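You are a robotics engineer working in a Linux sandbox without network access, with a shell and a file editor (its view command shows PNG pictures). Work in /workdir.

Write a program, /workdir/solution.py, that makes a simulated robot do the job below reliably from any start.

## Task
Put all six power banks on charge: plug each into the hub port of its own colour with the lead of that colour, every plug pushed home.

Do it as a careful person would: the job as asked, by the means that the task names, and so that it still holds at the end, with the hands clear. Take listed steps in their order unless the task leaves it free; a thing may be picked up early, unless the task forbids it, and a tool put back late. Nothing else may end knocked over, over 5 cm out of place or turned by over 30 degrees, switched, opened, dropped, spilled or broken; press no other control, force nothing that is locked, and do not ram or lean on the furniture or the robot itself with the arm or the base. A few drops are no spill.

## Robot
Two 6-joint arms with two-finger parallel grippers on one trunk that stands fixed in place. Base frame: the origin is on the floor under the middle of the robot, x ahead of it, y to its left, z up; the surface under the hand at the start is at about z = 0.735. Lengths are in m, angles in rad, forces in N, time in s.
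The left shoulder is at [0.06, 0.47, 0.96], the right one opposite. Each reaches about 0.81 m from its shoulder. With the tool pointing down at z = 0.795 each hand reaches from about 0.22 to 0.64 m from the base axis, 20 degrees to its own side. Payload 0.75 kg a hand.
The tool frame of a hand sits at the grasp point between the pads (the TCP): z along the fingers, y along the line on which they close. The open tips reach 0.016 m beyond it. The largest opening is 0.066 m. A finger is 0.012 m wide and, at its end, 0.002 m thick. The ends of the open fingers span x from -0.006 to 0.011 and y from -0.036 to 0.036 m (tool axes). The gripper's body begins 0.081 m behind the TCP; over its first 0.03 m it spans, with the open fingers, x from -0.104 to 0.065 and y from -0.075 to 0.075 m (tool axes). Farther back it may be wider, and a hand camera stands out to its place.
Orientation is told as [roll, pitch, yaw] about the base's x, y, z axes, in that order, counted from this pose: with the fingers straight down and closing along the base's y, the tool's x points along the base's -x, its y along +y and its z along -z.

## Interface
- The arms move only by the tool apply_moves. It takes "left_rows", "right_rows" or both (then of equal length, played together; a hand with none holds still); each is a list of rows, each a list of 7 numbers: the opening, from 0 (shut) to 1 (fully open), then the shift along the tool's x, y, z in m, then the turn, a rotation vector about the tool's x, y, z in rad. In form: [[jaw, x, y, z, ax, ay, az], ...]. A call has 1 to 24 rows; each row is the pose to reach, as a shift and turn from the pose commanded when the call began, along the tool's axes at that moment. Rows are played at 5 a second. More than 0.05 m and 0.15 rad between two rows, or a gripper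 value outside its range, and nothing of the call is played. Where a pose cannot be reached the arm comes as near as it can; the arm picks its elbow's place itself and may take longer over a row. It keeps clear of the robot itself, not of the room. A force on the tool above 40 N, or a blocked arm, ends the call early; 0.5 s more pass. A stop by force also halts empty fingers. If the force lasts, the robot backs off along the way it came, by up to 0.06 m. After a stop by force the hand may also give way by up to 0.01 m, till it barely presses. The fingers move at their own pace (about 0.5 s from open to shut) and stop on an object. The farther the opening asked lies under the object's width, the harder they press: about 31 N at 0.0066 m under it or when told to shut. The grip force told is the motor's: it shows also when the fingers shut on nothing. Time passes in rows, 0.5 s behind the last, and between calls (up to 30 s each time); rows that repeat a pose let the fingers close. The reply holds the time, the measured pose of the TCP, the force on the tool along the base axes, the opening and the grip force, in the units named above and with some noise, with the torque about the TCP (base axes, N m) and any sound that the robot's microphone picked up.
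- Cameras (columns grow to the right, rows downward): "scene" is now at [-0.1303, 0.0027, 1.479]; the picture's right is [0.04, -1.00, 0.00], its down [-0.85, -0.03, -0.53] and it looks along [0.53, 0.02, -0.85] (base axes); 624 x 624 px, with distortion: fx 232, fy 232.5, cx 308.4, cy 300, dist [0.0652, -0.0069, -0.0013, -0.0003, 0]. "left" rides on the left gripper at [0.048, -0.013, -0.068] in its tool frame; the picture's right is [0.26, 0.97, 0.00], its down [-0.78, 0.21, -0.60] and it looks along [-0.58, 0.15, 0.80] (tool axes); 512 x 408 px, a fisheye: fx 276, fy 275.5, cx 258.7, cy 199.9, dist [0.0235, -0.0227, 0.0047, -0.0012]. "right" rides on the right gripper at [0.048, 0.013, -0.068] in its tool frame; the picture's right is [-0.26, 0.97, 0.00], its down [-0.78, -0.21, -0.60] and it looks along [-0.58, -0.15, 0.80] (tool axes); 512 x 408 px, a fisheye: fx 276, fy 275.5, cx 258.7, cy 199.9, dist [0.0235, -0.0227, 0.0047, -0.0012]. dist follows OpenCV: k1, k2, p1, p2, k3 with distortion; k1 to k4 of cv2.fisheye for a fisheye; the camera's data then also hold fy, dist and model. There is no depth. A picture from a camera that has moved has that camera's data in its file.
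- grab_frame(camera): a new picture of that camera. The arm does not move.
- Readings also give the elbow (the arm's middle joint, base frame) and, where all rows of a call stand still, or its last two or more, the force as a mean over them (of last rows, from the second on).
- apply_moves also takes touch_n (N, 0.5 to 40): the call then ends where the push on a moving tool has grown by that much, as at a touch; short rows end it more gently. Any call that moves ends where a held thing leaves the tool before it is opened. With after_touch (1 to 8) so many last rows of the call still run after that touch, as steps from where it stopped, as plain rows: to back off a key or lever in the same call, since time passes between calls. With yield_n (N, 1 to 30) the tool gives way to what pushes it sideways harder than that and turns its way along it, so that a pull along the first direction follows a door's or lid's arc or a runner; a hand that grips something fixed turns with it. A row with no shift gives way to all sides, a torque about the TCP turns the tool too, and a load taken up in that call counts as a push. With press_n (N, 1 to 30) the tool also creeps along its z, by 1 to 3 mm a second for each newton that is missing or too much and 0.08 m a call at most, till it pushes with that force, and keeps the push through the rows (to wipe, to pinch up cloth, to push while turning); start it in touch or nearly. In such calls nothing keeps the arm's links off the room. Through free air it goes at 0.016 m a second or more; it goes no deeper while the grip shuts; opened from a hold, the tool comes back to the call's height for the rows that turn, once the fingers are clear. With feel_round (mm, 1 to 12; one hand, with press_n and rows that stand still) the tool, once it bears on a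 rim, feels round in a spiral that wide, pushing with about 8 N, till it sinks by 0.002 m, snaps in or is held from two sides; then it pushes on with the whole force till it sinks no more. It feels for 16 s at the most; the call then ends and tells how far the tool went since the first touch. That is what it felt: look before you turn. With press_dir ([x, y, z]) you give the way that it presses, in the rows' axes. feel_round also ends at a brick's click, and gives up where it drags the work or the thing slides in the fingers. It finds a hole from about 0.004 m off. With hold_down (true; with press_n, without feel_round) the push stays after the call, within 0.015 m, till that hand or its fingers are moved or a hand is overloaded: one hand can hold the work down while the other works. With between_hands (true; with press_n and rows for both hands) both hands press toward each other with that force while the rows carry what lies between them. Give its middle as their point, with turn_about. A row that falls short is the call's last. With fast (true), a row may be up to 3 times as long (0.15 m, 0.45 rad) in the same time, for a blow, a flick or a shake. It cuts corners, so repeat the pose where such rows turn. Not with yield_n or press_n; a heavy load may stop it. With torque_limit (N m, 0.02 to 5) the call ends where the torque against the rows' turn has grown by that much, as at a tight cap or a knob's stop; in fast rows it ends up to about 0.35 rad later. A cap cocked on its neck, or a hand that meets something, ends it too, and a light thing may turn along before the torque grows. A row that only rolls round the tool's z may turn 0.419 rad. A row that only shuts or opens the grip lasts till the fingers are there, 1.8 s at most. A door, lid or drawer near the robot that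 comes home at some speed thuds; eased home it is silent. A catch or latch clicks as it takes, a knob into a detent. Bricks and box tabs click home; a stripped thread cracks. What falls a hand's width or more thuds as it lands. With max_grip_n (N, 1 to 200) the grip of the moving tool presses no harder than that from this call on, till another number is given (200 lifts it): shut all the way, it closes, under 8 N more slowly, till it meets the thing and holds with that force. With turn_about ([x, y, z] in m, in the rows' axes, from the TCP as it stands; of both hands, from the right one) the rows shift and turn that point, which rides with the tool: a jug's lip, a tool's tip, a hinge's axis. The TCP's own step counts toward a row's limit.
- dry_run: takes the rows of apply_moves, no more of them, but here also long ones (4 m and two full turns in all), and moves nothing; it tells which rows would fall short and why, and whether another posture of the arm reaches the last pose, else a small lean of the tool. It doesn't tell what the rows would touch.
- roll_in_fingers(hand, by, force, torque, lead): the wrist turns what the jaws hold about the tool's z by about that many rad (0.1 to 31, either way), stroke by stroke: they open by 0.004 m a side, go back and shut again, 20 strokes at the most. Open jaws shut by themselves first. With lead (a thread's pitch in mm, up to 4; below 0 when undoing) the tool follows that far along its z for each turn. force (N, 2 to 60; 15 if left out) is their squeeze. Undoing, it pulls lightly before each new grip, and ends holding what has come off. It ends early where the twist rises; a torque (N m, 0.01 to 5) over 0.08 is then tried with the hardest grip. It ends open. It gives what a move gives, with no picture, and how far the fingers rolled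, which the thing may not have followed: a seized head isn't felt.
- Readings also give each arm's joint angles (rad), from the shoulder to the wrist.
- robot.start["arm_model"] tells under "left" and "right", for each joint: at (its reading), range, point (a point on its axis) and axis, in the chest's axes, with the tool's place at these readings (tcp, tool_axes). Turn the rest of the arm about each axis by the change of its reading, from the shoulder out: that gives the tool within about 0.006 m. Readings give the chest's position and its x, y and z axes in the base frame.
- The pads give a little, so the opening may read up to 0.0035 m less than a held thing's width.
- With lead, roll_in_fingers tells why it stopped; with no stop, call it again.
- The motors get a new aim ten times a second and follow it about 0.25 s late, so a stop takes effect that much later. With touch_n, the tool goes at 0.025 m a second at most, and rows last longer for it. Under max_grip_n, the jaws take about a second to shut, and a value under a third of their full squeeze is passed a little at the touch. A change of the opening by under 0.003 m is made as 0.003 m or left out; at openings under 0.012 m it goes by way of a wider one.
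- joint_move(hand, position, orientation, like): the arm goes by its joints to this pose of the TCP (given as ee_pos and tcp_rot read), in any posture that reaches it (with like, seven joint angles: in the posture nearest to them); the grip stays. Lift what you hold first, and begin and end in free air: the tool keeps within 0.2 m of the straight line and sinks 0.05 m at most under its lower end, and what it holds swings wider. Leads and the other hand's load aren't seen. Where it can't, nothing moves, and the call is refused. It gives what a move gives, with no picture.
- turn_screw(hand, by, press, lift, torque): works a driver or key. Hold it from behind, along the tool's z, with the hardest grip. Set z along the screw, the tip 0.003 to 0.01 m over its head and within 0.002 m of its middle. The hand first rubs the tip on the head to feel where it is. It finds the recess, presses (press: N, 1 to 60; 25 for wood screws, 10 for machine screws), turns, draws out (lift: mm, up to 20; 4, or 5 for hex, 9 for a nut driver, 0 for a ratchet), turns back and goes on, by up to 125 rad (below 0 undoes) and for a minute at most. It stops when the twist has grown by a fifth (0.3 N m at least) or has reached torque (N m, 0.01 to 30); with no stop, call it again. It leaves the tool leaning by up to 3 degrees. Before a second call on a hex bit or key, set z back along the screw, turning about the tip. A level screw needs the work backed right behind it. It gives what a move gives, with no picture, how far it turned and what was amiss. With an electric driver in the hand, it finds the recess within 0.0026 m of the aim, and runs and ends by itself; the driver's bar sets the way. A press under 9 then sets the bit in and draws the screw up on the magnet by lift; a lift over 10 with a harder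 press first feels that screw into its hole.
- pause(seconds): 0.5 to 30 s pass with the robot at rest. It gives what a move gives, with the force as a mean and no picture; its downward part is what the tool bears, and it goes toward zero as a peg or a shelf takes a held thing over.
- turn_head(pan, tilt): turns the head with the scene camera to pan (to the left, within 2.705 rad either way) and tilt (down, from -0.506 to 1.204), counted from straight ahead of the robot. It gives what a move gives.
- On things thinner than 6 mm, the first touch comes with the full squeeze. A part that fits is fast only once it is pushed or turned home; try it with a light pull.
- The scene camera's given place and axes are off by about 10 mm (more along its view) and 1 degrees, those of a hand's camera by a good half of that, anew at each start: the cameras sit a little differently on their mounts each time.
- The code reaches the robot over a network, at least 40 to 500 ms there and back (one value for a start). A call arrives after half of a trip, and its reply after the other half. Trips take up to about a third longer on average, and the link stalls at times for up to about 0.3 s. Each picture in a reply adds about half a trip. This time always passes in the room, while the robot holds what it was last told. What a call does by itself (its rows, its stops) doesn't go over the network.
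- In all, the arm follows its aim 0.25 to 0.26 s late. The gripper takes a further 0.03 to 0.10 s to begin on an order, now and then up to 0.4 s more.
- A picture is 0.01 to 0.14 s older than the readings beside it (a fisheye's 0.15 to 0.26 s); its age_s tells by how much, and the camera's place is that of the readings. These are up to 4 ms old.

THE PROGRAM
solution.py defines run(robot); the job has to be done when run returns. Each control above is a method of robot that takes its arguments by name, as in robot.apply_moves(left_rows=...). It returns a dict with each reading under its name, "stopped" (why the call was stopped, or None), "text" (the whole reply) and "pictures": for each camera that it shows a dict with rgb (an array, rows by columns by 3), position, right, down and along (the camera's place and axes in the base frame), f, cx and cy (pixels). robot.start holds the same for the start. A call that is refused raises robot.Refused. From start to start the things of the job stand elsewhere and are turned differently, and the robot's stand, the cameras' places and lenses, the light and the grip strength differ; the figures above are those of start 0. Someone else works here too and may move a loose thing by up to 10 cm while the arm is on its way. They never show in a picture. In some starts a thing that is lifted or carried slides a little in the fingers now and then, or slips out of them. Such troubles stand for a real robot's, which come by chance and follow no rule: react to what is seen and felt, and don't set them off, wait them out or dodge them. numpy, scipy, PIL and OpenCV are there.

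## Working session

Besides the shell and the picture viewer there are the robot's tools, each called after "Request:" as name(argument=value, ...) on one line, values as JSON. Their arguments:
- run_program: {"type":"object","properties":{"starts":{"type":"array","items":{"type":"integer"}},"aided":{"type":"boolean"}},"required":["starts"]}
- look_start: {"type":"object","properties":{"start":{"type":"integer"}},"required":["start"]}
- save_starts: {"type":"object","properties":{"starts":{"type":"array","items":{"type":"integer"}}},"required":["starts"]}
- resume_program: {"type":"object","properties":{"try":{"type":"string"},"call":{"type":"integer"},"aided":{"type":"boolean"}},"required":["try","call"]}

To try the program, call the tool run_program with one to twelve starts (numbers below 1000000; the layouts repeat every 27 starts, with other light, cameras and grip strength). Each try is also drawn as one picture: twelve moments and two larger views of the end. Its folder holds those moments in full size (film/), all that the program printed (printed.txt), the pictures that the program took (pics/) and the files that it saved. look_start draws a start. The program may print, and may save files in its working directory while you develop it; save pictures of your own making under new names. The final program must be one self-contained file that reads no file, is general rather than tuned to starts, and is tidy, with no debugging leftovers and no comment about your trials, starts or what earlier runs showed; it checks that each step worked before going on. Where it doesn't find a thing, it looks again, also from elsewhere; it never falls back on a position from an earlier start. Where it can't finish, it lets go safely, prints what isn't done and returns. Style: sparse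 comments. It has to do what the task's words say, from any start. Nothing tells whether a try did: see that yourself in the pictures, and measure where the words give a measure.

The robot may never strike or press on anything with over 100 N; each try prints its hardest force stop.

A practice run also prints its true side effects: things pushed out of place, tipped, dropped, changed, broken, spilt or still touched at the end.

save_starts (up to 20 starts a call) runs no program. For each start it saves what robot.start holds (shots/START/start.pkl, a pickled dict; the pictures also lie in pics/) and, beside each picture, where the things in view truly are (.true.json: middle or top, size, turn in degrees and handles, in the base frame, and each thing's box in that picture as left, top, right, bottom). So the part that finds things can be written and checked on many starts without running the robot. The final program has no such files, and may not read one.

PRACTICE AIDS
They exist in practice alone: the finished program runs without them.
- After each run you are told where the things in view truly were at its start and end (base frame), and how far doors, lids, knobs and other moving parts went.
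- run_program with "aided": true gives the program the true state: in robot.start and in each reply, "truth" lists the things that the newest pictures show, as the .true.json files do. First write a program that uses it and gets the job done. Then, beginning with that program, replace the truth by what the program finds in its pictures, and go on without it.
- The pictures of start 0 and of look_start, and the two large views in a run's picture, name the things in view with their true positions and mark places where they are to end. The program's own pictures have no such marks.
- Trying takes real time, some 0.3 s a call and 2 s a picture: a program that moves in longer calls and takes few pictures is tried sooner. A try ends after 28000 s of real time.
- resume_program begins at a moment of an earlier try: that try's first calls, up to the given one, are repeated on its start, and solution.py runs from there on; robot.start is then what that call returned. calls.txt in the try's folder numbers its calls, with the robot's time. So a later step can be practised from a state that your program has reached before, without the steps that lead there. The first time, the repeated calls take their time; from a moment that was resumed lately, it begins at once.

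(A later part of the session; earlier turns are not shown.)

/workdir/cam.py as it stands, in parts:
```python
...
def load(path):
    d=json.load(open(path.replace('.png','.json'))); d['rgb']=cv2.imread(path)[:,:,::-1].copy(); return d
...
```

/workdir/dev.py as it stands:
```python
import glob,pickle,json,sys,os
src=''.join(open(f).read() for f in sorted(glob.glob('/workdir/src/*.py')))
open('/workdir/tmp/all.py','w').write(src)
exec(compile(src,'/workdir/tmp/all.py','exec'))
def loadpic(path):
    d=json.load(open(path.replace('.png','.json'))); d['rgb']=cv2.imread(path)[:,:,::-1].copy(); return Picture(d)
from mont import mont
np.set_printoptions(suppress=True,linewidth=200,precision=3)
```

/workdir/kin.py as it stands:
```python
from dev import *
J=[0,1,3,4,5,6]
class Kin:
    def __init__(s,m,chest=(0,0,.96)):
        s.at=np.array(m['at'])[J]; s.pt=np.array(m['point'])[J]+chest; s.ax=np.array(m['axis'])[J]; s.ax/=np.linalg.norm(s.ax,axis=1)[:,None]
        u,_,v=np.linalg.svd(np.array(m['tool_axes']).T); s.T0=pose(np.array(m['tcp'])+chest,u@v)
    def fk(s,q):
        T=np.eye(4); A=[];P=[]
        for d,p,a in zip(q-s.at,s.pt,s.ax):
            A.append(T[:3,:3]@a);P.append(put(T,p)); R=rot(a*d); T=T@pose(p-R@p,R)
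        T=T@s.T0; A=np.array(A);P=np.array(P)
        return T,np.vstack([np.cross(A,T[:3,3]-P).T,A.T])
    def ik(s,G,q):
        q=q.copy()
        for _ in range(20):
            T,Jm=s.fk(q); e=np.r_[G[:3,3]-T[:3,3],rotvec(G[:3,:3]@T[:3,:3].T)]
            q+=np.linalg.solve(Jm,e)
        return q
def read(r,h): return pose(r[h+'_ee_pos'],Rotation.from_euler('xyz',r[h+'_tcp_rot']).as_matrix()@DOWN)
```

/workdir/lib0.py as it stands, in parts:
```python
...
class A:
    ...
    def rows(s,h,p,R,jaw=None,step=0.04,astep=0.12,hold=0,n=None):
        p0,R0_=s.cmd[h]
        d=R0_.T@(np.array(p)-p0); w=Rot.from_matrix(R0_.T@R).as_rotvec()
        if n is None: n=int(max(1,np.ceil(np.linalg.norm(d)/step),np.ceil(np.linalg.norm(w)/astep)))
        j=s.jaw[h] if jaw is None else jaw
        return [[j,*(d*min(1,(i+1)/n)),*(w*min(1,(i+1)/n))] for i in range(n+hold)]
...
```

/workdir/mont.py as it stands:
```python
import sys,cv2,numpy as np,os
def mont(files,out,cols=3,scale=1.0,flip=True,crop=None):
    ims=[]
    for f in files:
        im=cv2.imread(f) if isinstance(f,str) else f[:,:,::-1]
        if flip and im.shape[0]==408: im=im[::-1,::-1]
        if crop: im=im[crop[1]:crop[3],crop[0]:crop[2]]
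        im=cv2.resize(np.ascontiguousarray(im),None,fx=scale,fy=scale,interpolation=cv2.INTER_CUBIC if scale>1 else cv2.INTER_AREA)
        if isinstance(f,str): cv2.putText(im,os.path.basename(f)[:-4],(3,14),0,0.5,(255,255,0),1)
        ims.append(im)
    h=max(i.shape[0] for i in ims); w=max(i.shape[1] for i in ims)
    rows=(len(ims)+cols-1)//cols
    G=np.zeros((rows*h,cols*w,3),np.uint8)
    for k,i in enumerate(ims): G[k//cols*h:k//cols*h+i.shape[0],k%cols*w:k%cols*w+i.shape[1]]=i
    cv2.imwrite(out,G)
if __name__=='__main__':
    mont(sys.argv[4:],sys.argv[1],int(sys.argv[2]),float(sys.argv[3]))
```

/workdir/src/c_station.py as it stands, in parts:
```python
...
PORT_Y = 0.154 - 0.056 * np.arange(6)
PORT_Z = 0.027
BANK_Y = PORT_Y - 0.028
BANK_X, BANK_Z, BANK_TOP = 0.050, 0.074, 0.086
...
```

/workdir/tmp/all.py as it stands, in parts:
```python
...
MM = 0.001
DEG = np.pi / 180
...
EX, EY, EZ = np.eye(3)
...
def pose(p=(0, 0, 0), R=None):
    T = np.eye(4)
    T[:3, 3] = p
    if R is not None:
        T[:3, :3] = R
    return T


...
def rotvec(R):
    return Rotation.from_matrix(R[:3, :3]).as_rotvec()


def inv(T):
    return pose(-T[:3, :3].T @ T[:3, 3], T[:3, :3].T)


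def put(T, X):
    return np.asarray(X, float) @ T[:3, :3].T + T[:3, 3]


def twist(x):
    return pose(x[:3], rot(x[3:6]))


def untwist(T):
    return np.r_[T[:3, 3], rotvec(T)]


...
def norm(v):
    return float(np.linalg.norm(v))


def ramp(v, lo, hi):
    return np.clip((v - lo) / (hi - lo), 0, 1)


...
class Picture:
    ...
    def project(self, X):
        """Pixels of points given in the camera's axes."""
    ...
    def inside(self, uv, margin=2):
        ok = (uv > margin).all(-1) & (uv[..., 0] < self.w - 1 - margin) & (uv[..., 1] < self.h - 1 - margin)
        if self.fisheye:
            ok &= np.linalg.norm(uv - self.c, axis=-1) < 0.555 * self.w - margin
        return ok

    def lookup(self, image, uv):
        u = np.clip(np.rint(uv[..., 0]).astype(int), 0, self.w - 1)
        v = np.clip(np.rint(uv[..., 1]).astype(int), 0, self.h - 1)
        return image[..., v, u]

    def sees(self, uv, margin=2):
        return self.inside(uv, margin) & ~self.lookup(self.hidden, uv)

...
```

View /workdir/tmp/a.png

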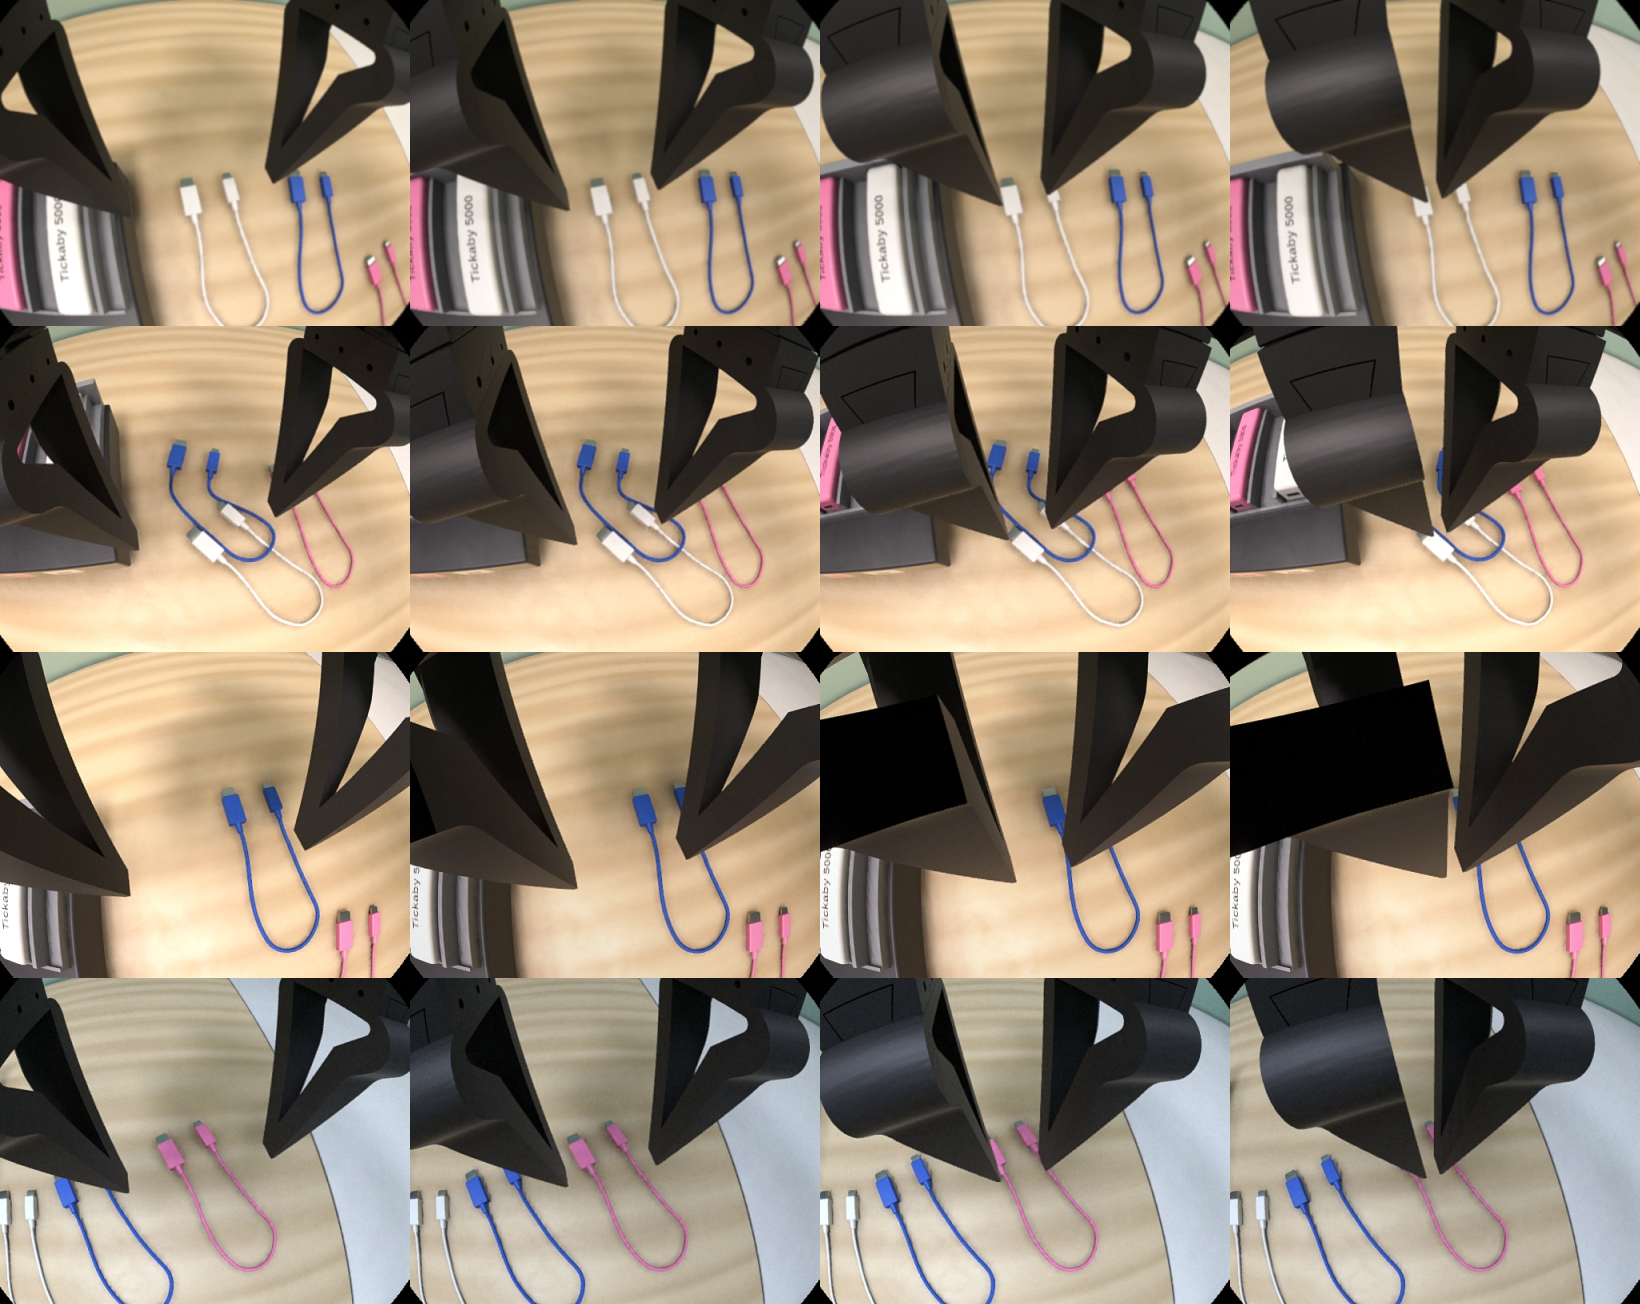

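```bash
cd /workdir; python3 -c "
from kin import *
A=[]
for s in range(40):
    d=pickle.load(open(f'shots/{s}/start.pkl','rb')); o=[]
    for h in ('left','right'):
        M=inv(read(d,h))@Picture(d['pictures'][h]).told
        if s==0 and h=='left': N={}
        if s==0: N[h]=M
        o+=[np.round(M[:3,3]*1e3,1),np.round(rotvec(M[:3,:3]@N[h][:3,:3].T)/DEG,1)]
    A.append(np.concatenate(o))
    if s<16: print(s,*o,d['pictures']['left']['f'],d['pictures']['left']['cx'],d['chest position'],d['arm_model']['left']['point'][1])
A=np.array(A); print(A.mean(0),A.std(0),A.min(0),A.max(0),sep='\n')
"
```

```text
0 [ 47.4 -11.9 -67.2] [0. 0. 0.] [ 48.9  11.8 -67.9] [0. 0. 0.] 276.0 258.7 [0.0, -0.0002, 0.96] [0.06, 0.47, 0.0]
1 [ 47.8 -12.  -67.4] [-0.  0. -0.] [ 47.5  10.9 -68.2] [ 0.  -0.1 -0.1] 276.0 258.7 [-0.0002, -0.0, 0.96] [0.06, 0.47, 0.0]
2 [ 47.  -12.5 -67.4] [-0.1 -0.  -0.1] [ 48.7  13.5 -68.2] [-0.1 -0.1  0. ] 276.0 258.7 [0.0, 0.0001, 0.96] [0.06, 0.47, 0.0]
3 [ 47.9 -12.3 -67.4] [-0.1 -0.  -0. ] [ 47.1  11.1 -67.9] [ 0. -0.  0.] 276.0 258.7 [0.0, 0.0, 0.9601] [0.06, 0.47, 0.0]
4 [ 47.2 -12.2 -67.5] [ 0. -0. -0.] [ 48.9  12.4 -68.1] [ 0.1 -0.  -0.1] 276.0 258.7 [-0.0, 0.0, 0.9601] [0.06, 0.47, 0.0]
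5 [ 48.  -12.9 -66.9] [ 0. -0. -0.] [ 45.6  12.2 -68.3] [ 0.1 -0.1 -0. ] 276.0 258.7 [-0.0001, -0.0001, 0.9599] [0.06, 0.47, 0.0]
6 [ 47.1 -12.9 -67.1] [-0. -0.  0.] [ 47.8  14.3 -67.8] [ 0.1 -0.   0.1] 276.0 258.7 [0.0001, -0.0, 0.9601] [0.06, 0.47, 0.0]
7 [ 48.3 -12.8 -67.2] [ 0.1 -0.1  0. ] [ 47.4  11.6 -67.4] [ 0.1 -0.1 -0. ] 276.0 258.7 [0.0001, 0.0001, 0.9601] [0.06, 0.47, 0.0]
8 [ 48.  -13.1 -67. ] [ 0.  -0.1 -0. ] [ 45.4  13.5 -68.3] [ 0.1 -0.  -0. ] 276.0 258.7 [-0.0, 0.0, 0.9601] [0.06, 0.47, 0.0]
9 [ 46.9 -12.3 -67.2] [-0. -0.  0.] [ 49.4  13.1 -68.1] [ 0.1 -0.1 -0. ] 276.0 258.7 [-0.0, -0.0, 0.96] [0.06, 0.47, 0.0]
10 [ 48.1 -12.1 -67.3] [ 0.   0.1 -0. ] [ 46.8  10.9 -67.8] [ 0.  0. -0.] 276.0 258.7 [-0.0001, -0.0, 0.9601] [0.06, 0.47, 0.0]
11 [ 47.4 -13.3 -67.1] [-0.1 -0.   0. ] [ 47.7  14.  -68. ] [ 0.1 -0.   0. ] 276.0 258.7 [-0.0002, 0.0002, 0.96] [0.06, 0.47, 0.0]
12 [ 47.7 -13.  -67.5] [ 0.  -0.1  0.1] [ 46.5  13.6 -68.1] [ 0.1 -0.2  0. ] 276.0 258.7 [0.0, -0.0001, 0.9597] [0.06, 0.47, 0.0]
13 [ 47.3 -13.5 -67.1] [-0.  -0.   0.1] [ 46.6  14.6 -68.2] [ 0.  -0.1  0. ] 276.0 258.7 [-0.0, -0.0001, 0.96] [0.06, 0.47, 0.0]
14 [ 47.5 -12.  -67.6] [ 0.1 -0.1  0. ] [ 49.2  12.1 -68.2] [ 0.  -0.  -0.1] 276.0 258.7 [0.0, -0.0001, 0.9602] [0.06, 0.47, 0.0]
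15 [ 47.7 -12.3 -67.2] [-0.  -0.1  0. ] [ 48.3  11.2 -67.9] [ 0.  -0.1  0. ] 276.0 258.7 [-0.0, 0.0001, 0.9599] [0.06, 0.47, 0.0]
[ 47.468 -12.557 -67.253   0.     -0.043   0.     47.708  12.702 -67.922   0.055  -0.083  -0.017]
[0.468 0.466 0.194 0.055 0.054 0.045 1.278 1.191 0.64  0.055 0.059 0.049]
[ 46.6 -13.5 -67.6  -0.1  -0.1  -0.1  45.4  10.6 -68.4  -0.1  -0.2  -0.1]
[ 48.3 -11.8 -66.8   0.1   0.1   0.1  49.7  14.8 -64.2   0.1  -0.    0.1]
```

```bash
cd /workdir; cat > src/b_fit.py <<'EOF'


# ---------------------------------------------------------------- fitting models to pictures

class Edges:
    """Points on a model's edges: place, way along, way out, and the colour mix that drops outward (zero: any)."""

    def __init__(self):
        self.rows = []

    def add(self, a, b, count, out, tint=(0, 0, 0), group=0, part=0):
        a, b = np.asarray(a, float), np.asarray(b, float)
        along = (b - a) / norm(b - a)
        for t in (np.arange(count) + 0.5) / count:
            self.rows.append(np.r_[a + t * (b - a), along, out, tint, group, part])

    def array(self):
        return np.array(self.rows).reshape(-1, 14)


def find_edges(pic, uv, normal, tint, reach):
    s = np.arange(-reach - 2, reach + 2.01, 0.5)
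    q = (uv[:, None] + s[None, :, None] * normal[:, None]).astype(np.float32)
    slope = -2 * gaussian_filter1d(cv2.remap(pic.rgb, q[..., 0], q[..., 1], cv2.INTER_CUBIC), 1.3, axis=1, order=1, mode="nearest")
    f = np.where(tint.any(1)[:, None], (slope * tint[:, None]).sum(-1), np.linalg.norm(slope, axis=-1) / 1.5)
    a, b, c = f[:, 3:-5], f[:, 4:-4], f[:, 5:-3]
    rank = np.where((b >= a) & (b > c), np.maximum(b, 0) ** 0.7 * np.exp(-0.6 * (s[4:-4] / reach) ** 2), 0)
    i, k = np.arange(len(uv)), rank.argmax(1)
    a, b, c = a[i, k], b[i, k], c[i, k]
    found = rank[i, k] > 0
    return s[k + 4] + found * 0.25 * (a - c) / np.minimum(a - 2 * b + c, -1e-6), found * ramp(b, 2.0, 8.0)


class Fit:
    """Moves a model from the pose X, by a twist about `pivot` with the spread `sigma`, till its edges lie on the pictures'.

    views: (picture, camera pose, function giving the visible edges for the model's pose in the camera).
    slack: (part, direction, spread) for parts that may shift by themselves.  Each group of edges may grow a little.
    """

    def __init__(self, views, X, pivot, sigma, reaches, start=None, slack=(), groups=0, grow=0.3):
        n = 6 + len(slack)
        sigma = np.r_[sigma, [s[2] for s in slack], [grow] * groups]
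        x = np.zeros(len(sigma))
        if start is not None:
            x[:6] = untwist(inv(pivot) @ start @ inv(X) @ pivot)
        placed = lambda x: pivot @ twist(x) @ inv(pivot) @ X
        self.cov, self.share, self.count = np.diag(sigma ** 2), 0.0, 0
        self.good, self.used = np.zeros(0, bool), np.zeros((0, 14))
        for reach in reaches:
            J, r, w, used = [], [], [], []
            for pic, cam, edges_of in views:
                M = inv(cam) @ placed(x)
                E = edges_of(M)
                ways = np.array([np.outer(E[:, 13] == part, way) for part, way, _ in slack]).reshape(len(slack), len(E), 3)
                P = put(M, E[:, :3] + np.tensordot(x[6:n], ways, 1))
                seen = pic.sees(pic.project(P), 3)
                if not seen.any():
                    continue
                E, P, ways = E[seen], P[seen], ways[:, seen]
                uv = pic.project(P)
                D = np.stack([(pic.project(P + 1e-5 * e) - uv) / 1e-5 for e in np.eye(3)], -1)
                t = np.einsum("nij,nj->ni", D, E[:, 3:6] @ M[:3, :3].T)
                normal = t[:, ::-1] * (1, -1) / np.linalg.norm(t, axis=1, keepdims=True)
                g = np.einsum("ni,nij->nj", normal, D)
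                side = np.where((g * (E[:, 6:9] @ M[:3, :3].T)).sum(1) < 0, -1.0, 1.0)[:, None]
                normal, g = normal * side, g * side
                grown = E[:, 12:13] == np.arange(1, groups + 1)
                shift, weight = find_edges(pic, uv + normal * (grown @ x[n:])[:, None], normal, E[:, 9:12], reach)
                F = inv(cam) @ pivot
                arm = P - put(F, x[:3])
                J.append(np.hstack([g @ F[:3, :3], np.cross(arm, g) @ F[:3, :3], np.einsum("knj,nj->nk", ways, g @ M[:3, :3]), grown]))
                r.append(shift), w.append(weight), used.append(E)
            if not J:
                break
            J, r, w, self.used = np.vstack(J), np.concatenate(r), np.concatenate(w), np.vstack(used)
            step, scale = np.zeros(len(x)), max(0.3 * reach, 0.4)
            for k in range(8):
                W = w / (1 + ((r - J @ step) / (scale * (1 + 3 * 0.4 ** k))) ** 2) ** 2 / (1.5 * scale) ** 2
                H = J.T @ (W[:, None] * J) + np.diag(sigma ** -2.0)
                step = np.linalg.solve(H, J.T @ (W * r) - x / sigma ** 2)
            x = x + step
            self.left = r - J @ step
            self.good = (abs(self.left) < 0.8) & (w > 0.3)
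            self.cov, self.count, self.share = np.linalg.inv(H), int(self.good.sum()), float(self.good.mean())
        self.x, self.pose, self.spread = x, placed(x), np.sqrt(np.diag(self.cov))
        self.slack = x[6:n]


def twists(x):
    T = np.tile(np.eye(4), (len(x), 1, 1))
    T[:, :3, :3], T[:, :3, 3] = Rotation.from_rotvec(x[:, 3:]).as_matrix(), x[:, :3]
    return T


def search(score, X, pivot, sigma, stages, tries=1200):
    """The pose near X that scores best: a seeded random search that narrows in stages."""
    rng = np.random.default_rng(1)
    x = rng.normal(size=(4 * tries, 6)) * sigma
    x[0] = 0
    for k, stage in enumerate(stages):
        T = pivot @ twists(x) @ (inv(pivot) @ X)
        value = score(T, stage) - 0.002 * ((x / sigma) ** 2).sum(1)
        top = np.argsort(-value)[:tries // 20]
        best = T[top[0]], value[top[0]]
        elite = x[top]
        jitter = (elite[rng.integers(len(top), size=tries)] - elite[rng.integers(len(top), size=tries)]) * rng.uniform(0, 0.7, (tries, 1))
        x = elite[(len(top) * rng.random(tries) ** 2).astype(int)] + jitter + rng.normal(size=(tries, 6)) * sigma * 0.2 * 0.7 ** k
        x[:len(top)] = elite
    return best


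def put_all(T, X):
    return np.einsum("kij,nj->kni", T[:, :3, :3], X, optimize=True) + T[:, None, :3, 3]
EOF
cat > fing0.py <<'EOF'
from kin import *
from scipy.optimize import least_squares
p=loadpic('runs/005_start0/pics/003_left.png')
d=pickle.load(open('shots/0/start.pkl','rb')); M0=inv(read(d,'left'))@Picture(d['pictures']['left']).told
print(M0)
up=lambda x,y:np.array([511-x/1.5,407-y/1.5])
obs=[(.0661,1,[up(262,352),up(276,322),up(243,30),up(60,205)]),(.0661,-1,[up(536,415),up(537,380),up(668,62),up(768,352)]),
(.036,1,[up(320,366),up(331,334),up(311,18),up(125,210)]),(.036,-1,[up(473,403),up(478,366),up(598,28),up(700,333)])]
def res(v):
    M=pose(v[:3])@M0@twist(np.r_[0,0,0,v[3:6]]); r=[]
    for k,(w,s,q) in enumerate(obs):
        P=[[v[6],s*w/2,.016],[-v[6],s*w/2,.016],[v[7],s*w/2,v[8]]]
        a=np.array([v[6],s*(w/2+.002),.016]); b=np.array([v[9],s*(w/2+v[10]),-.03]); P.append(a+v[11+k]*(b-a))
        r.append((p.project(put(inv(M),P))-q).ravel())
    return np.r_[np.concatenate(r),v[:3]/.006,v[3:6]/.01]
r=least_squares(res,np.r_[np.zeros(6),.004,-.03,-.06,.03,.02,1,1,1,1]); print(r.x*1e3,r.fun)
EOF
python3 fing0.py
```

```text
[[ 0.256 -0.776 -0.576  0.047]
 [ 0.967  0.206  0.153 -0.012]
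 [ 0.    -0.596  0.803 -0.067]
 [ 0.     0.     0.     1.   ]]
[  -1.767    5.321   -0.661   -1.352    1.277    3.796    4.644  -14.363  -54.806   13.388   19.836 1133.704 1055.971 1116.302 1075.105] [-1.142 -0.606 -1.396 -0.339  7.269 10.619 -1.314  1.534 -2.297 -0.011 -3.162  0.257 -2.5   -5.93  -0.377 -1.014 -1.246 -1.157 -2.148 -0.962 -5.792  6.171  1.329 -1.516 -1.935  0.295 -2.126 -0.886
 15.752 -7.541  0.43   1.057 -0.294  0.887 -0.11  -0.135  0.128  0.38 ]
```

```bash
cd /workdir; python3 -c "
from dev import *
ims=[]
for r,h in (('runs/009_start0/cal.pkl','left'),('runs/009_start3/cal.pkl','right')):
    m,S,L=pickle.load(open(r,'rb'))
    x=[l[2]['rgb'] for l in L if l[0]=='fing' and l[1]==h]
    ims+=[(255*(i/255.)**.5).astype(np.uint8) for i in (x[1],x[3])]
mont(ims,'tmp/a.png',2,1.7)
"
```

```text
(no output)
```

View /workdir/tmp/a.png

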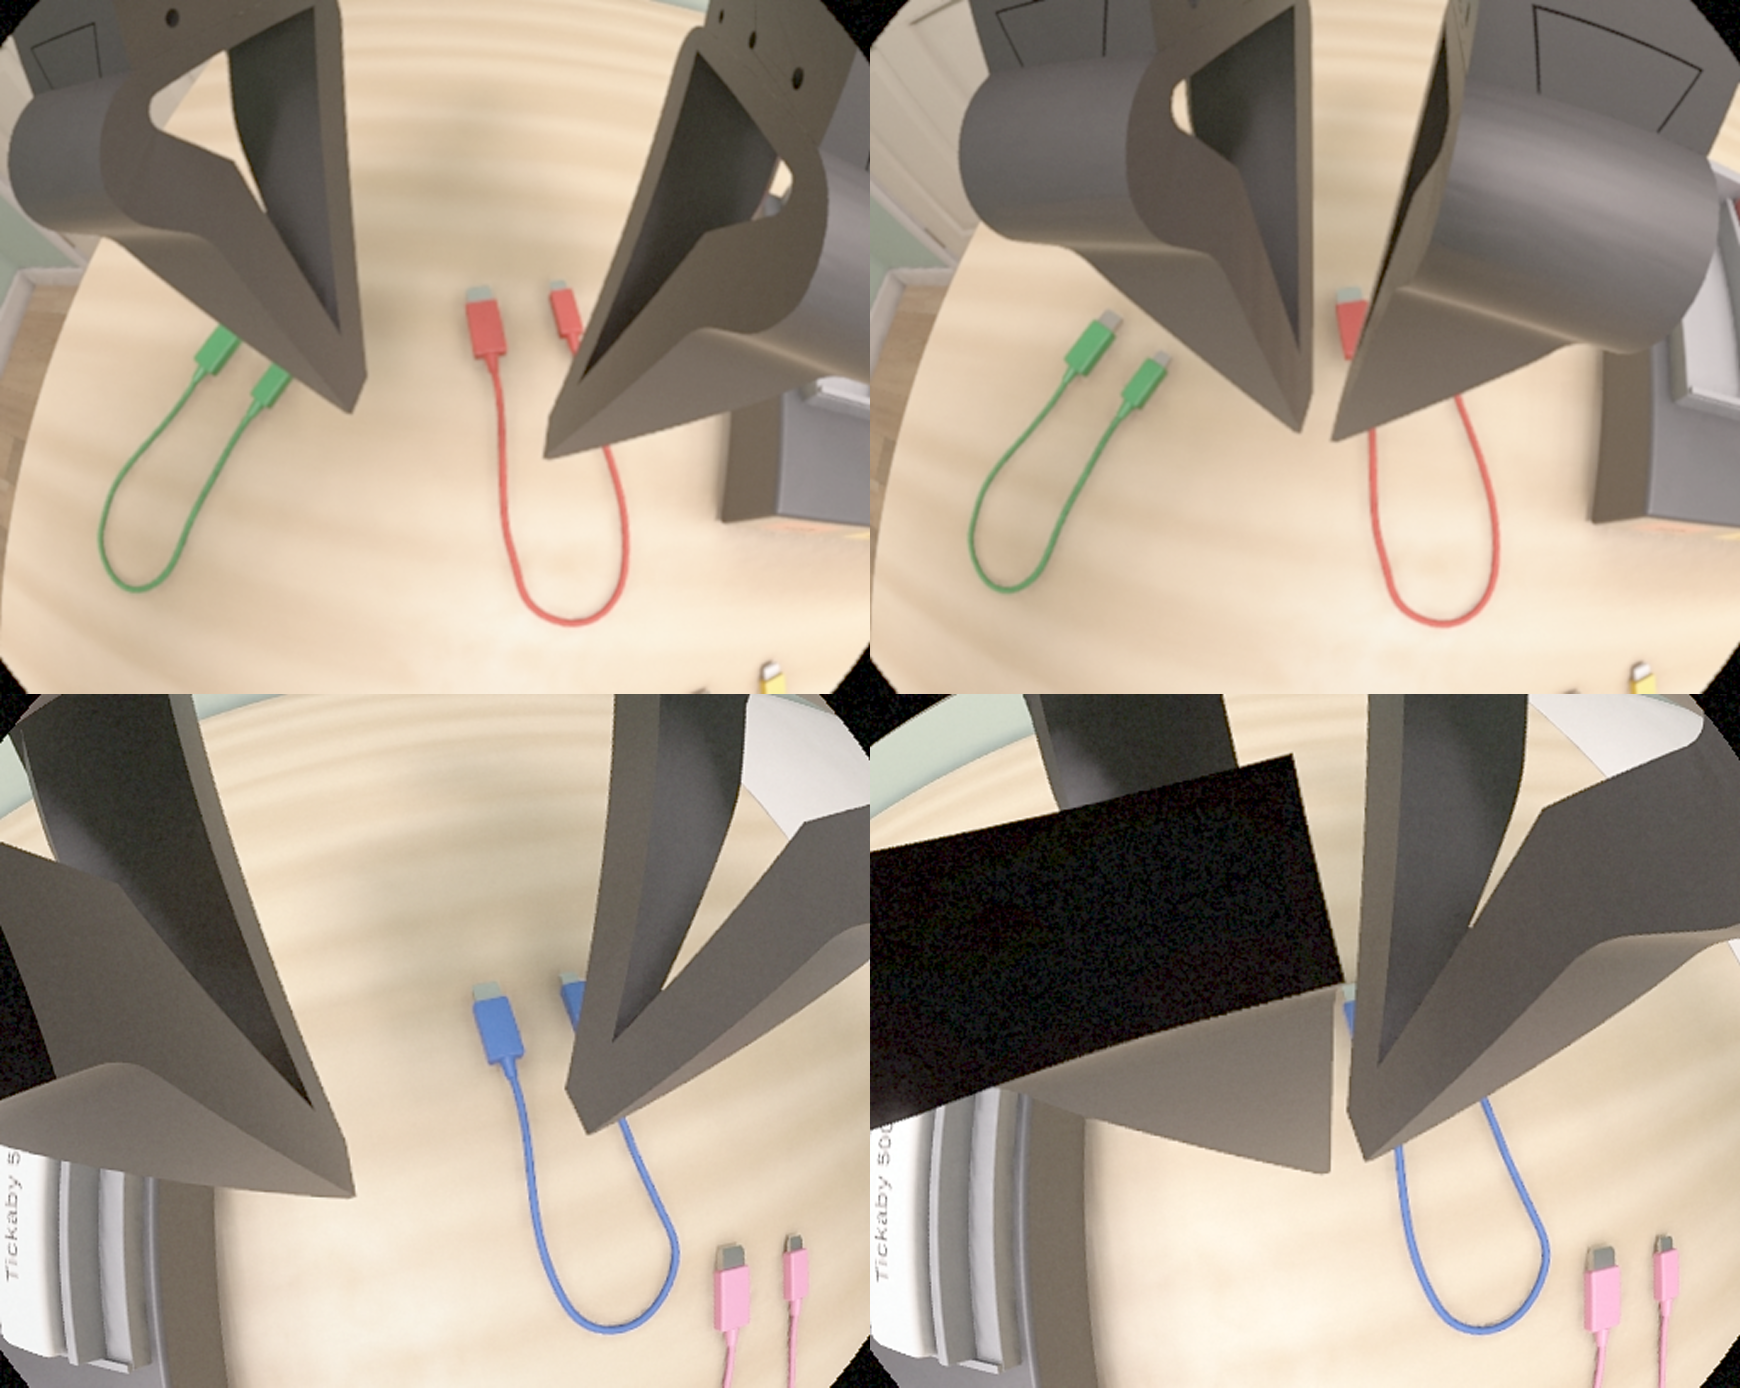

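```bash
cd /workdir; cat > fing1.py <<'EOF'
from kin import *
from scipy.optimize import least_squares
sh=dict(f0=-4.6,f1=-11.,b0=4.6,b1=13.4,t0=0.5,t1=19.8,c0=4.6,c1=13.4)   # at z=16 and z=-30
def pts(sh,w,s,which,z):
    u=(16-z)/46.
    x={'f':sh['f0']+u*(sh['f1']-sh['f0']),'b':sh['b0']+u*(sh['b1']-sh['b0']),'c':sh['b0']+u*(sh['c1']-sh['b0'])}[which]
    t=sh['t0']+u*(sh['t1']-sh['t0']) if which=='c' else 0
    return np.array([x*MM,s*(w/2+t*MM),z*MM])
def edges(sh,w,M):
    E=Edges(); cy=inv(M)[1,3]; T=(.33,.33,.33); T=-np.array(T)
    for s in (1,-1):
        if s*cy<w/2-.003:
            E.add(pts(sh,w,s,'f',14),pts(sh,w,s,'f',-35),25,(-1,0,0),T,1)
            E.add(pts(sh,w,s,'f',16)*.85+.15*pts(sh,w,s,'b',16),pts(sh,w,s,'b',16)*.85+.15*pts(sh,w,s,'f',16),8,(0,0,1),T,1)
        elif s*cy>w/2+.003: E.add(pts(sh,w,s,'b',14),pts(sh,w,s,'b',-20),15,(0,-s,0),T,1)
        E.add(pts(sh,w,s,'c',14),pts(sh,w,s,'c',-22),20,(1,s,0),T,1)
    return E.array()
sets=[]
for r in sorted(glob.glob('runs/009*/cal.pkl')):
    m,S,L=pickle.load(open(r,'rb'))
    for h in ('left','right'):
        V=[(Picture(l[2]),l[3][h+'_width']) for l in L if l[0]=='fing' and l[1]==h]
        l=[l for l in L if l[0]=='fing' and l[1]==h][0]; M0=inv(read(l[3],h))@V[0][0].told
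        M0[:3,3]=[.0476,-.0126 if h=='left' else .0127,-.0676]
        sets.append([r[5:16]+h,V,inv(M0),None])
for st in sets:
    name,V,X0,_=st; dat=[]
    for p,w in V[:2]:
        dark=(p.rgb.max(-1)<95).astype(np.float32); I=[];O=[]
        for s in (1,-1):
            for z in (14,10,5,0,-8,-16,-24):
                f,b,c=[pts(sh,w,s,k,z) for k in 'fbc']
                I+=[f+[.001,0,0],b,.9*c+.1*b]; O+=[f+[-.002,-s*.002,0],c+[.002,s*.003,0]]
            O+=[[0,s*w/2,.021],[.005,s*w/2,.02],[-.005,s*w/2,.02]]
        dat.append((p,{k:cv2.GaussianBlur(dark,(0,0),k) for k in (8,4,2)},np.array(I),np.array(O)))
    def score(T,k):
        return sum(p.lookup(D[k],p.project(put_all(T,I))).mean(1)-p.lookup(D[k],p.project(put_all(T,O))).mean(1) for p,D,I,O in dat)
    X,v=search(score,X0,pose(),np.r_[[.008]*3,[.01]*3],(8,8,4,4,2,2),500); st[3]=X
for it,reach in enumerate((6,4,3,2,1.5,1.5,1.5)):
    obs=[]
    for k,(name,V,X0,X) in enumerate(sets):
        for p,w in V:
            E=edges(sh,w,X); uv=p.project(put(X,E[:,:3])); t=p.project(put(X,E[:,:3]+1e-5*E[:,3:6]))-uv; o=p.project(put(X,E[:,:3]+1e-5*E[:,6:9]))-uv
            n=t[:,::-1]*(1,-1); n/=np.linalg.norm(n,axis=1,keepdims=True); n*=np.sign((n*o).sum(1))[:,None]
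            d,wt=find_edges(p,uv,n,E[:,9:12],reach); obs.append((k,p,w,X,uv+d[:,None]*n,n,wt*p.inside(uv)))
    keys=['f1','b0','b1','t0','t1','c1']
    def unpack(v):
        s=dict(sh); s.update(zip(keys,v[:len(keys)])); s['f0']=-s['b0']; return s,v[len(keys):].reshape(-1,6)
    def res(v):
        s,x=unpack(v); r=[]
        for k,p,w,X,q,n,wt in obs:
            Xn=twist(x[k]*1e-3)@sets[k][2]; r.append(((p.project(put(Xn,edges(s,w,X)[:,:3]))-q)*n).sum(1)*wt)
        return np.concatenate(r+[(x/[10,10,10,10,10,10]*.3).ravel()])
    v=np.r_[[sh[k] for k in keys],np.concatenate([untwist(st[3]@inv(st[2]))*1e3 for st in sets])]
    r0=res(v); Jm=np.array([(res(v+1e-3*e)-r0)/1e-3 for e in np.eye(len(v))]).T; d=np.zeros(len(v))
    for _ in range(10):
        W=1/(1+((r0+Jm@d)/(.3*reach))**2)**2; W[-72:]=1; d=-np.linalg.solve(Jm.T@(W[:,None]*Jm),Jm.T@(W*r0))
    v=v+d; sh,x=unpack(v)
    for k,st in enumerate(sets): st[3]=twist(x[k]*1e-3)@st[2]
    rr=res(v); print(it,np.median(abs(rr)),{k:round(float(a),2) for k,a in sh.items()})
o=0
for k,st in enumerate(sets):
    n=sum(len(ob[4]) for ob in obs if ob[0]==k); M=inv(st[3]);M0=inv(st[2])
    print(st[0],np.round((M[:3,3]-M0[:3,3])*1e3,1),np.round(rotvec(M[:3,:3]@M0[:3,:3].T)/DEG,2),np.median(abs(rr[o:o+n])).round(2),(abs(rr[o:o+n])<1).mean().round(2)); o+=n
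pickle.dump({st[0]:inv(st[3]) for st in sets},open('tmp/mounts.pkl','wb'))
EOF
time python3 fing1.py
```

```text
0 0.3194646073999518 {'f0': -5.05, 'f1': -11.03, 'b0': 5.05, 'b1': 6.02, 't0': 1.3, 't1': 19.93, 'c0': 4.6, 'c1': 14.82}
1 0.16696887861887433 {'f0': -5.0, 'f1': -11.56, 'b0': 5.0, 'b1': 2.28, 't0': 1.55, 't1': 21.25, 'c0': 4.6, 'c1': 14.45}
2 0.13248368601951058 {'f0': -4.98, 'f1': -11.69, 'b0': 4.98, 'b1': 1.51, 't0': 1.61, 't1': 21.58, 'c0': 4.6, 'c1': 14.31}
3 0.10061875432246861 {'f0': -4.97, 'f1': -11.82, 'b0': 4.97, 'b1': 1.22, 't0': 1.61, 't1': 21.66, 'c0': 4.6, 'c1': 14.28}
4 0.08048837705152433 {'f0': -4.96, 'f1': -11.96, 'b0': 4.96, 'b1': 0.9, 't0': 1.63, 't1': 21.72, 'c0': 4.6, 'c1': 14.25}
5 0.08079993812250658 {'f0': -4.95, 'f1': -12.05, 'b0': 4.95, 'b1': 0.78, 't0': 1.64, 't1': 21.76, 'c0': 4.6, 'c1': 14.24}
6 0.079211259677431 {'f0': -4.94, 'f1': -12.09, 'b0': 4.94, 'b1': 0.75, 't0': 1.64, 't1': 21.77, 'c0': 4.6, 'c1': 14.24}
009_start0/left [-0.9  4.4 -1.1] [-0.37 -0.28  0.09] 0.06 0.91
009_start0/right [-9.9 -1.1  0.3] [-1.33  0.44 -0.09] 0.15 0.88
009_start15left [-2.3 -0.6 -5. ] [ 1.11 -0.01 -0.32] 0.09 0.93
009_start15right [-8.1  5.4  9.8] [-0.65  0.15  0.36] 0.09 0.95
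009_start2/left [-3.5 -2.9 -2.4] [ 0.24 -0.46  0.13] 0.07 0.91
009_start2/right [ 0.6  0.3 -1.7] [ 0.27 -0.04 -0.23] 0.06 0.96
009_start22left [-7.6 -0.9  4.6] [ 0.28 -0.17 -0.02] 0.08 0.93
009_start22right [-1.4  1.3 -7.6] [-0.46  0.11 -0.28] 0.08 0.94
009_start3/left [-5.5 -2.5 16. ] [0.28 0.05 0.1 ] 0.05 0.93
009_start3/right [-16.9   1.2  12.4] [-0.59 -0.04 -0.2 ] 0.1 0.94
009_start8/left [ 0.2 -9.7  5.2] [-0.09  0.04  0.27] 0.1 0.93
009_start8/right [ 1.6 -0.5 -1.3] [-0.17 -0.03  0.37] 0.08 0.96
real	0m31.913s
user	0m32.562s
sys	0m0.225s
```

```bash
cd /workdir; cat > src/b_hand.py <<'EOF'


# ---------------------------------------------------------------- the fingers as their own camera sees them

TIP = 0.016


def finger_corner(width, side, which, z):
    """A point at height z on a long edge of a finger, in the tool's axes."""
    u = (TIP - z) / 0.046
    x = -4.95 - 7.1 * u if which in ("front", "front out") else 4.95 + 9.3 * u
    out = 1.64 + 20.1 * u if which in ("front out", "back out") else 0
    return np.array([x * MM, side * (width / 2 + out * MM), z])


def finger_edges(width, M):
    E, dark = Edges(), (-0.33, -0.33, -0.33)
    for side in (1, -1):
        at = lambda which, z: finger_corner(width, side, which, z)
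        if side * inv(M)[1, 3] < width / 2 - 0.003:
            E.add(at("front", 0.014), at("front", -0.035), 25, -EX, dark, 1)
            E.add(at("front", TIP) + 0.0015 * EX, at("back", TIP) - 0.0015 * EX, 8, EZ, dark, 1)
        E.add(at("back out", 0.014), at("back out", -0.022), 20, (1, side, 0), dark, 1)
    return E.array()


def finger_shadow(pic, mount, width, grow):
    """The pixels that the fingers cover."""
    mask = np.zeros((pic.h, pic.w), np.uint8)
    for side in (1, -1):
        ring = lambda z: np.array([finger_corner(width, side, w, z) for w in ("front", "back", "back out", "front out")])
        hump = lambda x, z: [(x, side * (width / 2 + t), z) for t in (0, 0.025)]
        for corners in (np.r_[ring(TIP), ring(-0.032)],
                        np.array(hump(-0.013, -0.03) + hump(0.014, -0.028) + hump(0.021, -0.034) + hump(0.025, -0.042)
                                 + hump(0.024, -0.05) + hump(0.016, -0.06) + hump(-0.018, -0.064))):
            t = np.linspace(0, 1, 9)[:, None, None, None]
            P = put(inv(mount), (corners[:, None] * t + corners[None] * (1 - t)).reshape(-1, 3))
            uv = pic.project(P[P[:, 2] > 0.002])
            for piece in (uv,):
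                cv2.fillConvexPoly(mask, cv2.convexHull(np.rint(piece * 8).astype(np.int32)), 1, shift=3)
    return cv2.dilate(mask, cv2.getStructuringElement(cv2.MORPH_ELLIPSE, (2 * grow + 1,) * 2)) > 0


def fit_mount(shots, told):
    """The camera's true pose in the tool's axes, from pictures of the fingers at several openings."""
    probes = []
    for pic, width in shots:
        dark = ramp(pic.rgb.max(-1), 110, 80).astype(np.float32)
        within, beside = [], []
        for side in (1, -1):
            for z in (0.014, 0.01, 0.005, 0, -0.008, -0.016, -0.024):
                f, b, c = (finger_corner(width, side, w, z) for w in ("front", "back", "back out"))
                within += [f + 0.001 * EX, b, 0.9 * c + 0.1 * b]
                beside += [f - (0.002, side * 0.002, 0), c + (0.002, side * 0.003, 0)]
            beside += [(x, side * width / 2, 0.0205) for x in (-0.005, 0, 0.005)]
        probes.append((pic, {k: cv2.GaussianBlur(dark, (0, 0), k) for k in (8, 4, 2)}, np.array(within), np.array(beside)))

    def score(T, k):
        return sum(pic.lookup(dark[k], pic.project(put_all(T, a))).mean(1) - pic.lookup(dark[k], pic.project(put_all(T, b))).mean(1)
                   for pic, dark, a, b in probes)

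    sigma = np.r_[[0.009] * 3, [0.011] * 3]
    rough, _ = search(score, inv(told), pose(), sigma, (8, 8, 4, 4, 2, 2), 600)
    views = [(pic, pose(), lambda M, w=width: finger_edges(w, M)) for pic, width in shots]
    return Fit(views, inv(told), pose(), sigma, (8, 5, 3, 2, 1.5), start=rough, groups=1, grow=0.2)
EOF
cat >> src/c_station.py <<'EOF'


TINTS = np.array([[1, -0.55, -0.55], [0.4, 0.5, -1.1], [-0.7, 1.1, -0.4], [-0.6, -0.3, 1], [1, -1, 0.2], [0.2, 0.3, 0.5]])
SIZES = dict(pw=0.0164, ph=0.0132, hw=0.0073, hh=0.0033, bw=0.0054, bh=0.0026)


def station_edges(s=SIZES):
    E = Edges()
    for k in range(6):
        for centre, half, counts, cut, sign, group, part in (
                ((0, PORT_Y[k], PORT_Z), (s["pw"], s["ph"]), (9, 7), 0.003, 1, 1, 0),
                ((0, PORT_Y[k], PORT_Z), (s["hw"], s["hh"]), (5, 2), 0.001, -1, 2 + k, 0),
                ((BANK_X, BANK_Y[k], BANK_Z), (s["bw"], s["bh"]), (4, 2), 0.0008, -1, 8 + k, 1 + k)):
            for out, along, a, b, count in ((EZ, EY, half[1], half[0], counts[0]), (EY, EZ, half[0], half[1], counts[1])):
                for side in (1, -1):
                    mid = centre + side * a * out
                    E.add(mid - (b - cut) * along, mid + (b - cut) * along, count, side * out, sign * TINTS[k], group, part)
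    return E.array()


def station_search(pic, S, pivot, sigma):
    """The station's pose in a hand camera's picture, roughly, from its colours."""
    spots, colour, sign = [], [], []
    for k in range(6):
        on = [(0, PORT_Y[k] + y, PORT_Z + z) for y, z in ((-0.012, 0.009), (0.012, 0.009), (-0.012, -0.009), (0.012, -0.009))]
        on += [(BANK_X, BANK_Y[k] + y, BANK_Z + 0.007) for y in (-0.007, 0.007)] + [(x, BANK_Y[k], BANK_TOP) for x in (0.06, 0.138)]
        off = [(0, PORT_Y[k] + y, PORT_Z + z) for y, z in ((-0.023, 0), (0.023, 0), (0, 0.02))]
        off += [(BANK_X - 0.003, BANK_Y[k], BANK_Z - 0.018)]
        spots, colour, sign = spots + on + off, colour + [k] * 12, sign + [1] * 8 + [-0.5] * 4
    spots, colour, sign = np.array(spots), np.array(colour), np.array(sign)
    maps = {k: np.array([cv2.GaussianBlur(m, (0, 0), k) ** (0.5 if k > 3 else 1) for m in pic.maps]) for k in (9, 5, 2)}

    def score(T, k):
        uv = pic.project(put_all(inv(pic.cam) @ T, spots))
        u, v = np.clip(np.rint(uv[..., 0]).astype(int), 0, pic.w - 1), np.clip(np.rint(uv[..., 1]).astype(int), 0, pic.h - 1)
        value = np.where(pic.sees(uv), maps[k][colour, v, u], 0.3)
        return (value * (sign if k < 9 else sign > 0)).sum(1) / 48

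    return search(score, S, pivot, sigma, (9, 9, 5, 5, 5, 2, 2, 2))
EOF
cat > t_st.py <<'EOF'
from kin import *
import time
out=[];ims=[]
for r in sorted(glob.glob('runs/009*/cal.pkl')):
    m,S,L=pickle.load(open(r,'rb'))
    for h in ('left','right'):
        V=[(Picture(l[2]),l[3][h+'_width']) for l in L if l[0]=='fing' and l[1]==h]
        l=[l for l in L if l[0]=='fing' and l[1]==h][0]; M0=inv(read(l[3],h))@V[0][0].told
        t=time.time(); f=fit_mount([V[0],V[1]],M0); M=inv(f.pose)
        print(r,h,np.round((M[:3,3]-M0[:3,3])*1e3,1),np.round(f.spread[:6]*1e3,2),round(f.share,2),round(time.time()-t,1))
        if r[5:16] in('009_start0/','009_start3/'):
          for p,w in V[1:3]:
            im=(255*(p.rgb/255)**.6).astype(np.uint8); sh=finger_shadow(p,M,w,1); im[cv2.morphologyEx(sh.astype(np.uint8),cv2.MORPH_GRADIENT,np.ones((2,2)))>0]=(255,0,255); ims.append(im)
        for l in L:
            if l[0]!='st' or l[1]!=h: continue
            p=Picture(l[2]); T=read(l[3],h); p.cam=T@M; p.hidden=finger_shadow(p,M,l[3][h+'_width'],3)
            sig=np.r_[.025,.025,.01,.06,.06,.07]; piv=pose(T[:3,3])
            X,v=station_search(p,S,piv,sig); E=station_edges()
            f=Fit([(p,p.cam,lambda M:E)],S,piv,sig,(8,5,3,2,1.5),start=X,groups=13,grow=.5,slack=[(1+k,EY,.001) for k in range(6)])
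            out.append((r,h,l,M,f.pose,f.share,f.count,v))
        print('   ',[(round(o[7],2),round(o[5],2)) for o in out[-9:]])
pickle.dump(out,open('tmp/st.pkl','wb')); mont(ims,'tmp/a.png',4,.9)
EOF
time python3 t_st.py | sed 's/np.float64//g'
```

```text
runs/009_start0/cal.pkl left [-0.5  3.3 -1.3] [0.38 0.22 0.24 2.43 3.81 0.85] 0.67 0.1
    [((0.52), 1.0), ((0.47), 1.0), ((0.59), 0.97), ((0.48), 1.0), ((0.55), 1.0), ((0.38), 1.0), ((0.47), 0.97), ((0.44), 1.0), ((0.59), 0.95)]
runs/009_start0/cal.pkl right [-10.5   0.2   0.5] [0.21 0.24 0.23 2.48 2.2  0.8 ] 0.76 0.1
    [((0.4), 0.98), ((0.44), 0.97), ((0.58), 0.98), ((0.44), 0.97), ((0.53), 0.97), ((0.32), 0.88), ((0.38), 0.92), ((0.42), 0.94), ((0.44), 0.92)]
runs/009_start15/cal.pkl left [-2.2 -0.9 -4.8] [0.26 0.22 0.26 2.44 2.68 0.84] 0.72 0.1
    [((0.49), 1.0), ((0.45), 1.0), ((0.55), 0.96), ((0.45), 1.0), ((0.46), 1.0), ((0.35), 1.0), ((0.34), 1.0), ((0.38), 1.0), ((0.59), 0.96)]
runs/009_start15/cal.pkl right [-8.   4.1  9.4] [0.29 0.25 0.2  2.79 2.92 0.9 ] 0.59 0.1
    [((0.45), 0.99), ((0.43), 0.92), ((0.61), 0.97), ((0.44), 0.93), ((0.55), 0.96), ((0.34), 0.46), ((0.37), 1.0), ((0.37), 0.95), ((0.57), 0.96)]
runs/009_start2/cal.pkl left [-2.7 -1.7 -2.6] [0.31 0.24 0.26 2.63 3.2  0.9 ] 0.71 0.1
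    [((0.52), 1.0), ((0.47), 1.0), ((0.58), 0.95), ((0.47), 1.0), ((0.53), 1.0), ((0.36), 1.0), ((0.42), 1.0), ((0.47), 1.0), ((0.6), 0.92)]
runs/009_start2/cal.pkl right [-0.4 -0.5 -1.7] [0.27 0.24 0.27 2.61 2.75 0.95] 0.65 0.1
    [((0.55), 0.98), ((0.49), 0.97), ((0.61), 0.99), ((0.46), 0.99), ((0.46), 0.98), ((0.33), 0.83), ((0.39), 0.29), ((0.37), 0.4), ((0.37), 0.26)]
runs/009_start22/cal.pkl left [-7.9  1.1  3.4] [0.23 0.26 0.22 2.81 2.41 0.86] 0.72 0.1
    [((0.56), 1.0), ((0.5), 1.0), ((0.61), 0.97), ((0.48), 1.0), ((0.57), 1.0), ((0.39), 1.0), ((0.46), 1.0), ((0.44), 1.0), ((0.63), 0.98)]
runs/009_start22/cal.pkl right [-0.4  2.9 -6.6] [0.27 0.25 0.27 2.71 2.8  0.91] 0.66 0.1
    [((0.46), 0.97), ((0.45), 0.95), ((0.56), 0.98), ((0.45), 1.0), ((0.54), 0.98), ((0.33), 0.97), ((0.39), 0.27), ((0.35), 0.96), ((0.57), 0.96)]
runs/009_start3/cal.pkl left [-5.5 -3.1 15.7] [0.35 0.15 0.17 1.88 3.41 0.73] 0.58 0.1
    [((0.48), 1.0), ((0.42), 0.94), ((0.6), 0.96), ((0.4), 0.91), ((0.45), 0.97), ((0.38), 1.0), ((0.34), 0.99), ((0.36), 1.0), ((0.58), 0.91)]
runs/009_start3/cal.pkl right [-16.7   2.   12.6] [0.26 0.19 0.17 2.1  2.58 0.8 ] 0.61 0.1
    [((0.37), 0.92), ((0.4), 0.88), ((0.62), 0.96), ((0.4), 0.93), ((0.44), 0.91), ((0.32), 0.24), ((0.37), 0.95), ((0.33), 0.95), ((0.45), 0.93)]
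runs/009_start8/cal.pkl left [ 0.2 -9.2  4.9] [0.39 0.19 0.24 2.28 3.87 1.  ] 0.63 0.1
    [((0.52), 1.0), ((0.49), 1.0), ((0.63), 0.97), ((0.43), 0.98), ((0.53), 0.99), ((0.37), 0.99), ((0.42), 0.98), ((0.4), 0.99), ((0.65), 0.97)]
runs/009_start8/cal.pkl right [ 3.1 -1.  -0.2] [0.27 0.21 0.24 2.37 2.74 0.9 ] 0.71 0.1
    [((0.61), 0.99), ((0.5), 0.99), ((0.65), 0.98), ((0.46), 0.98), ((0.66), 0.99), ((0.37), 0.84), ((0.46), 0.99), ((0.49), 0.99), ((0.61), 0.96)]
real	0m21.310s
user	0m31.203s
sys	0m1.020s
```

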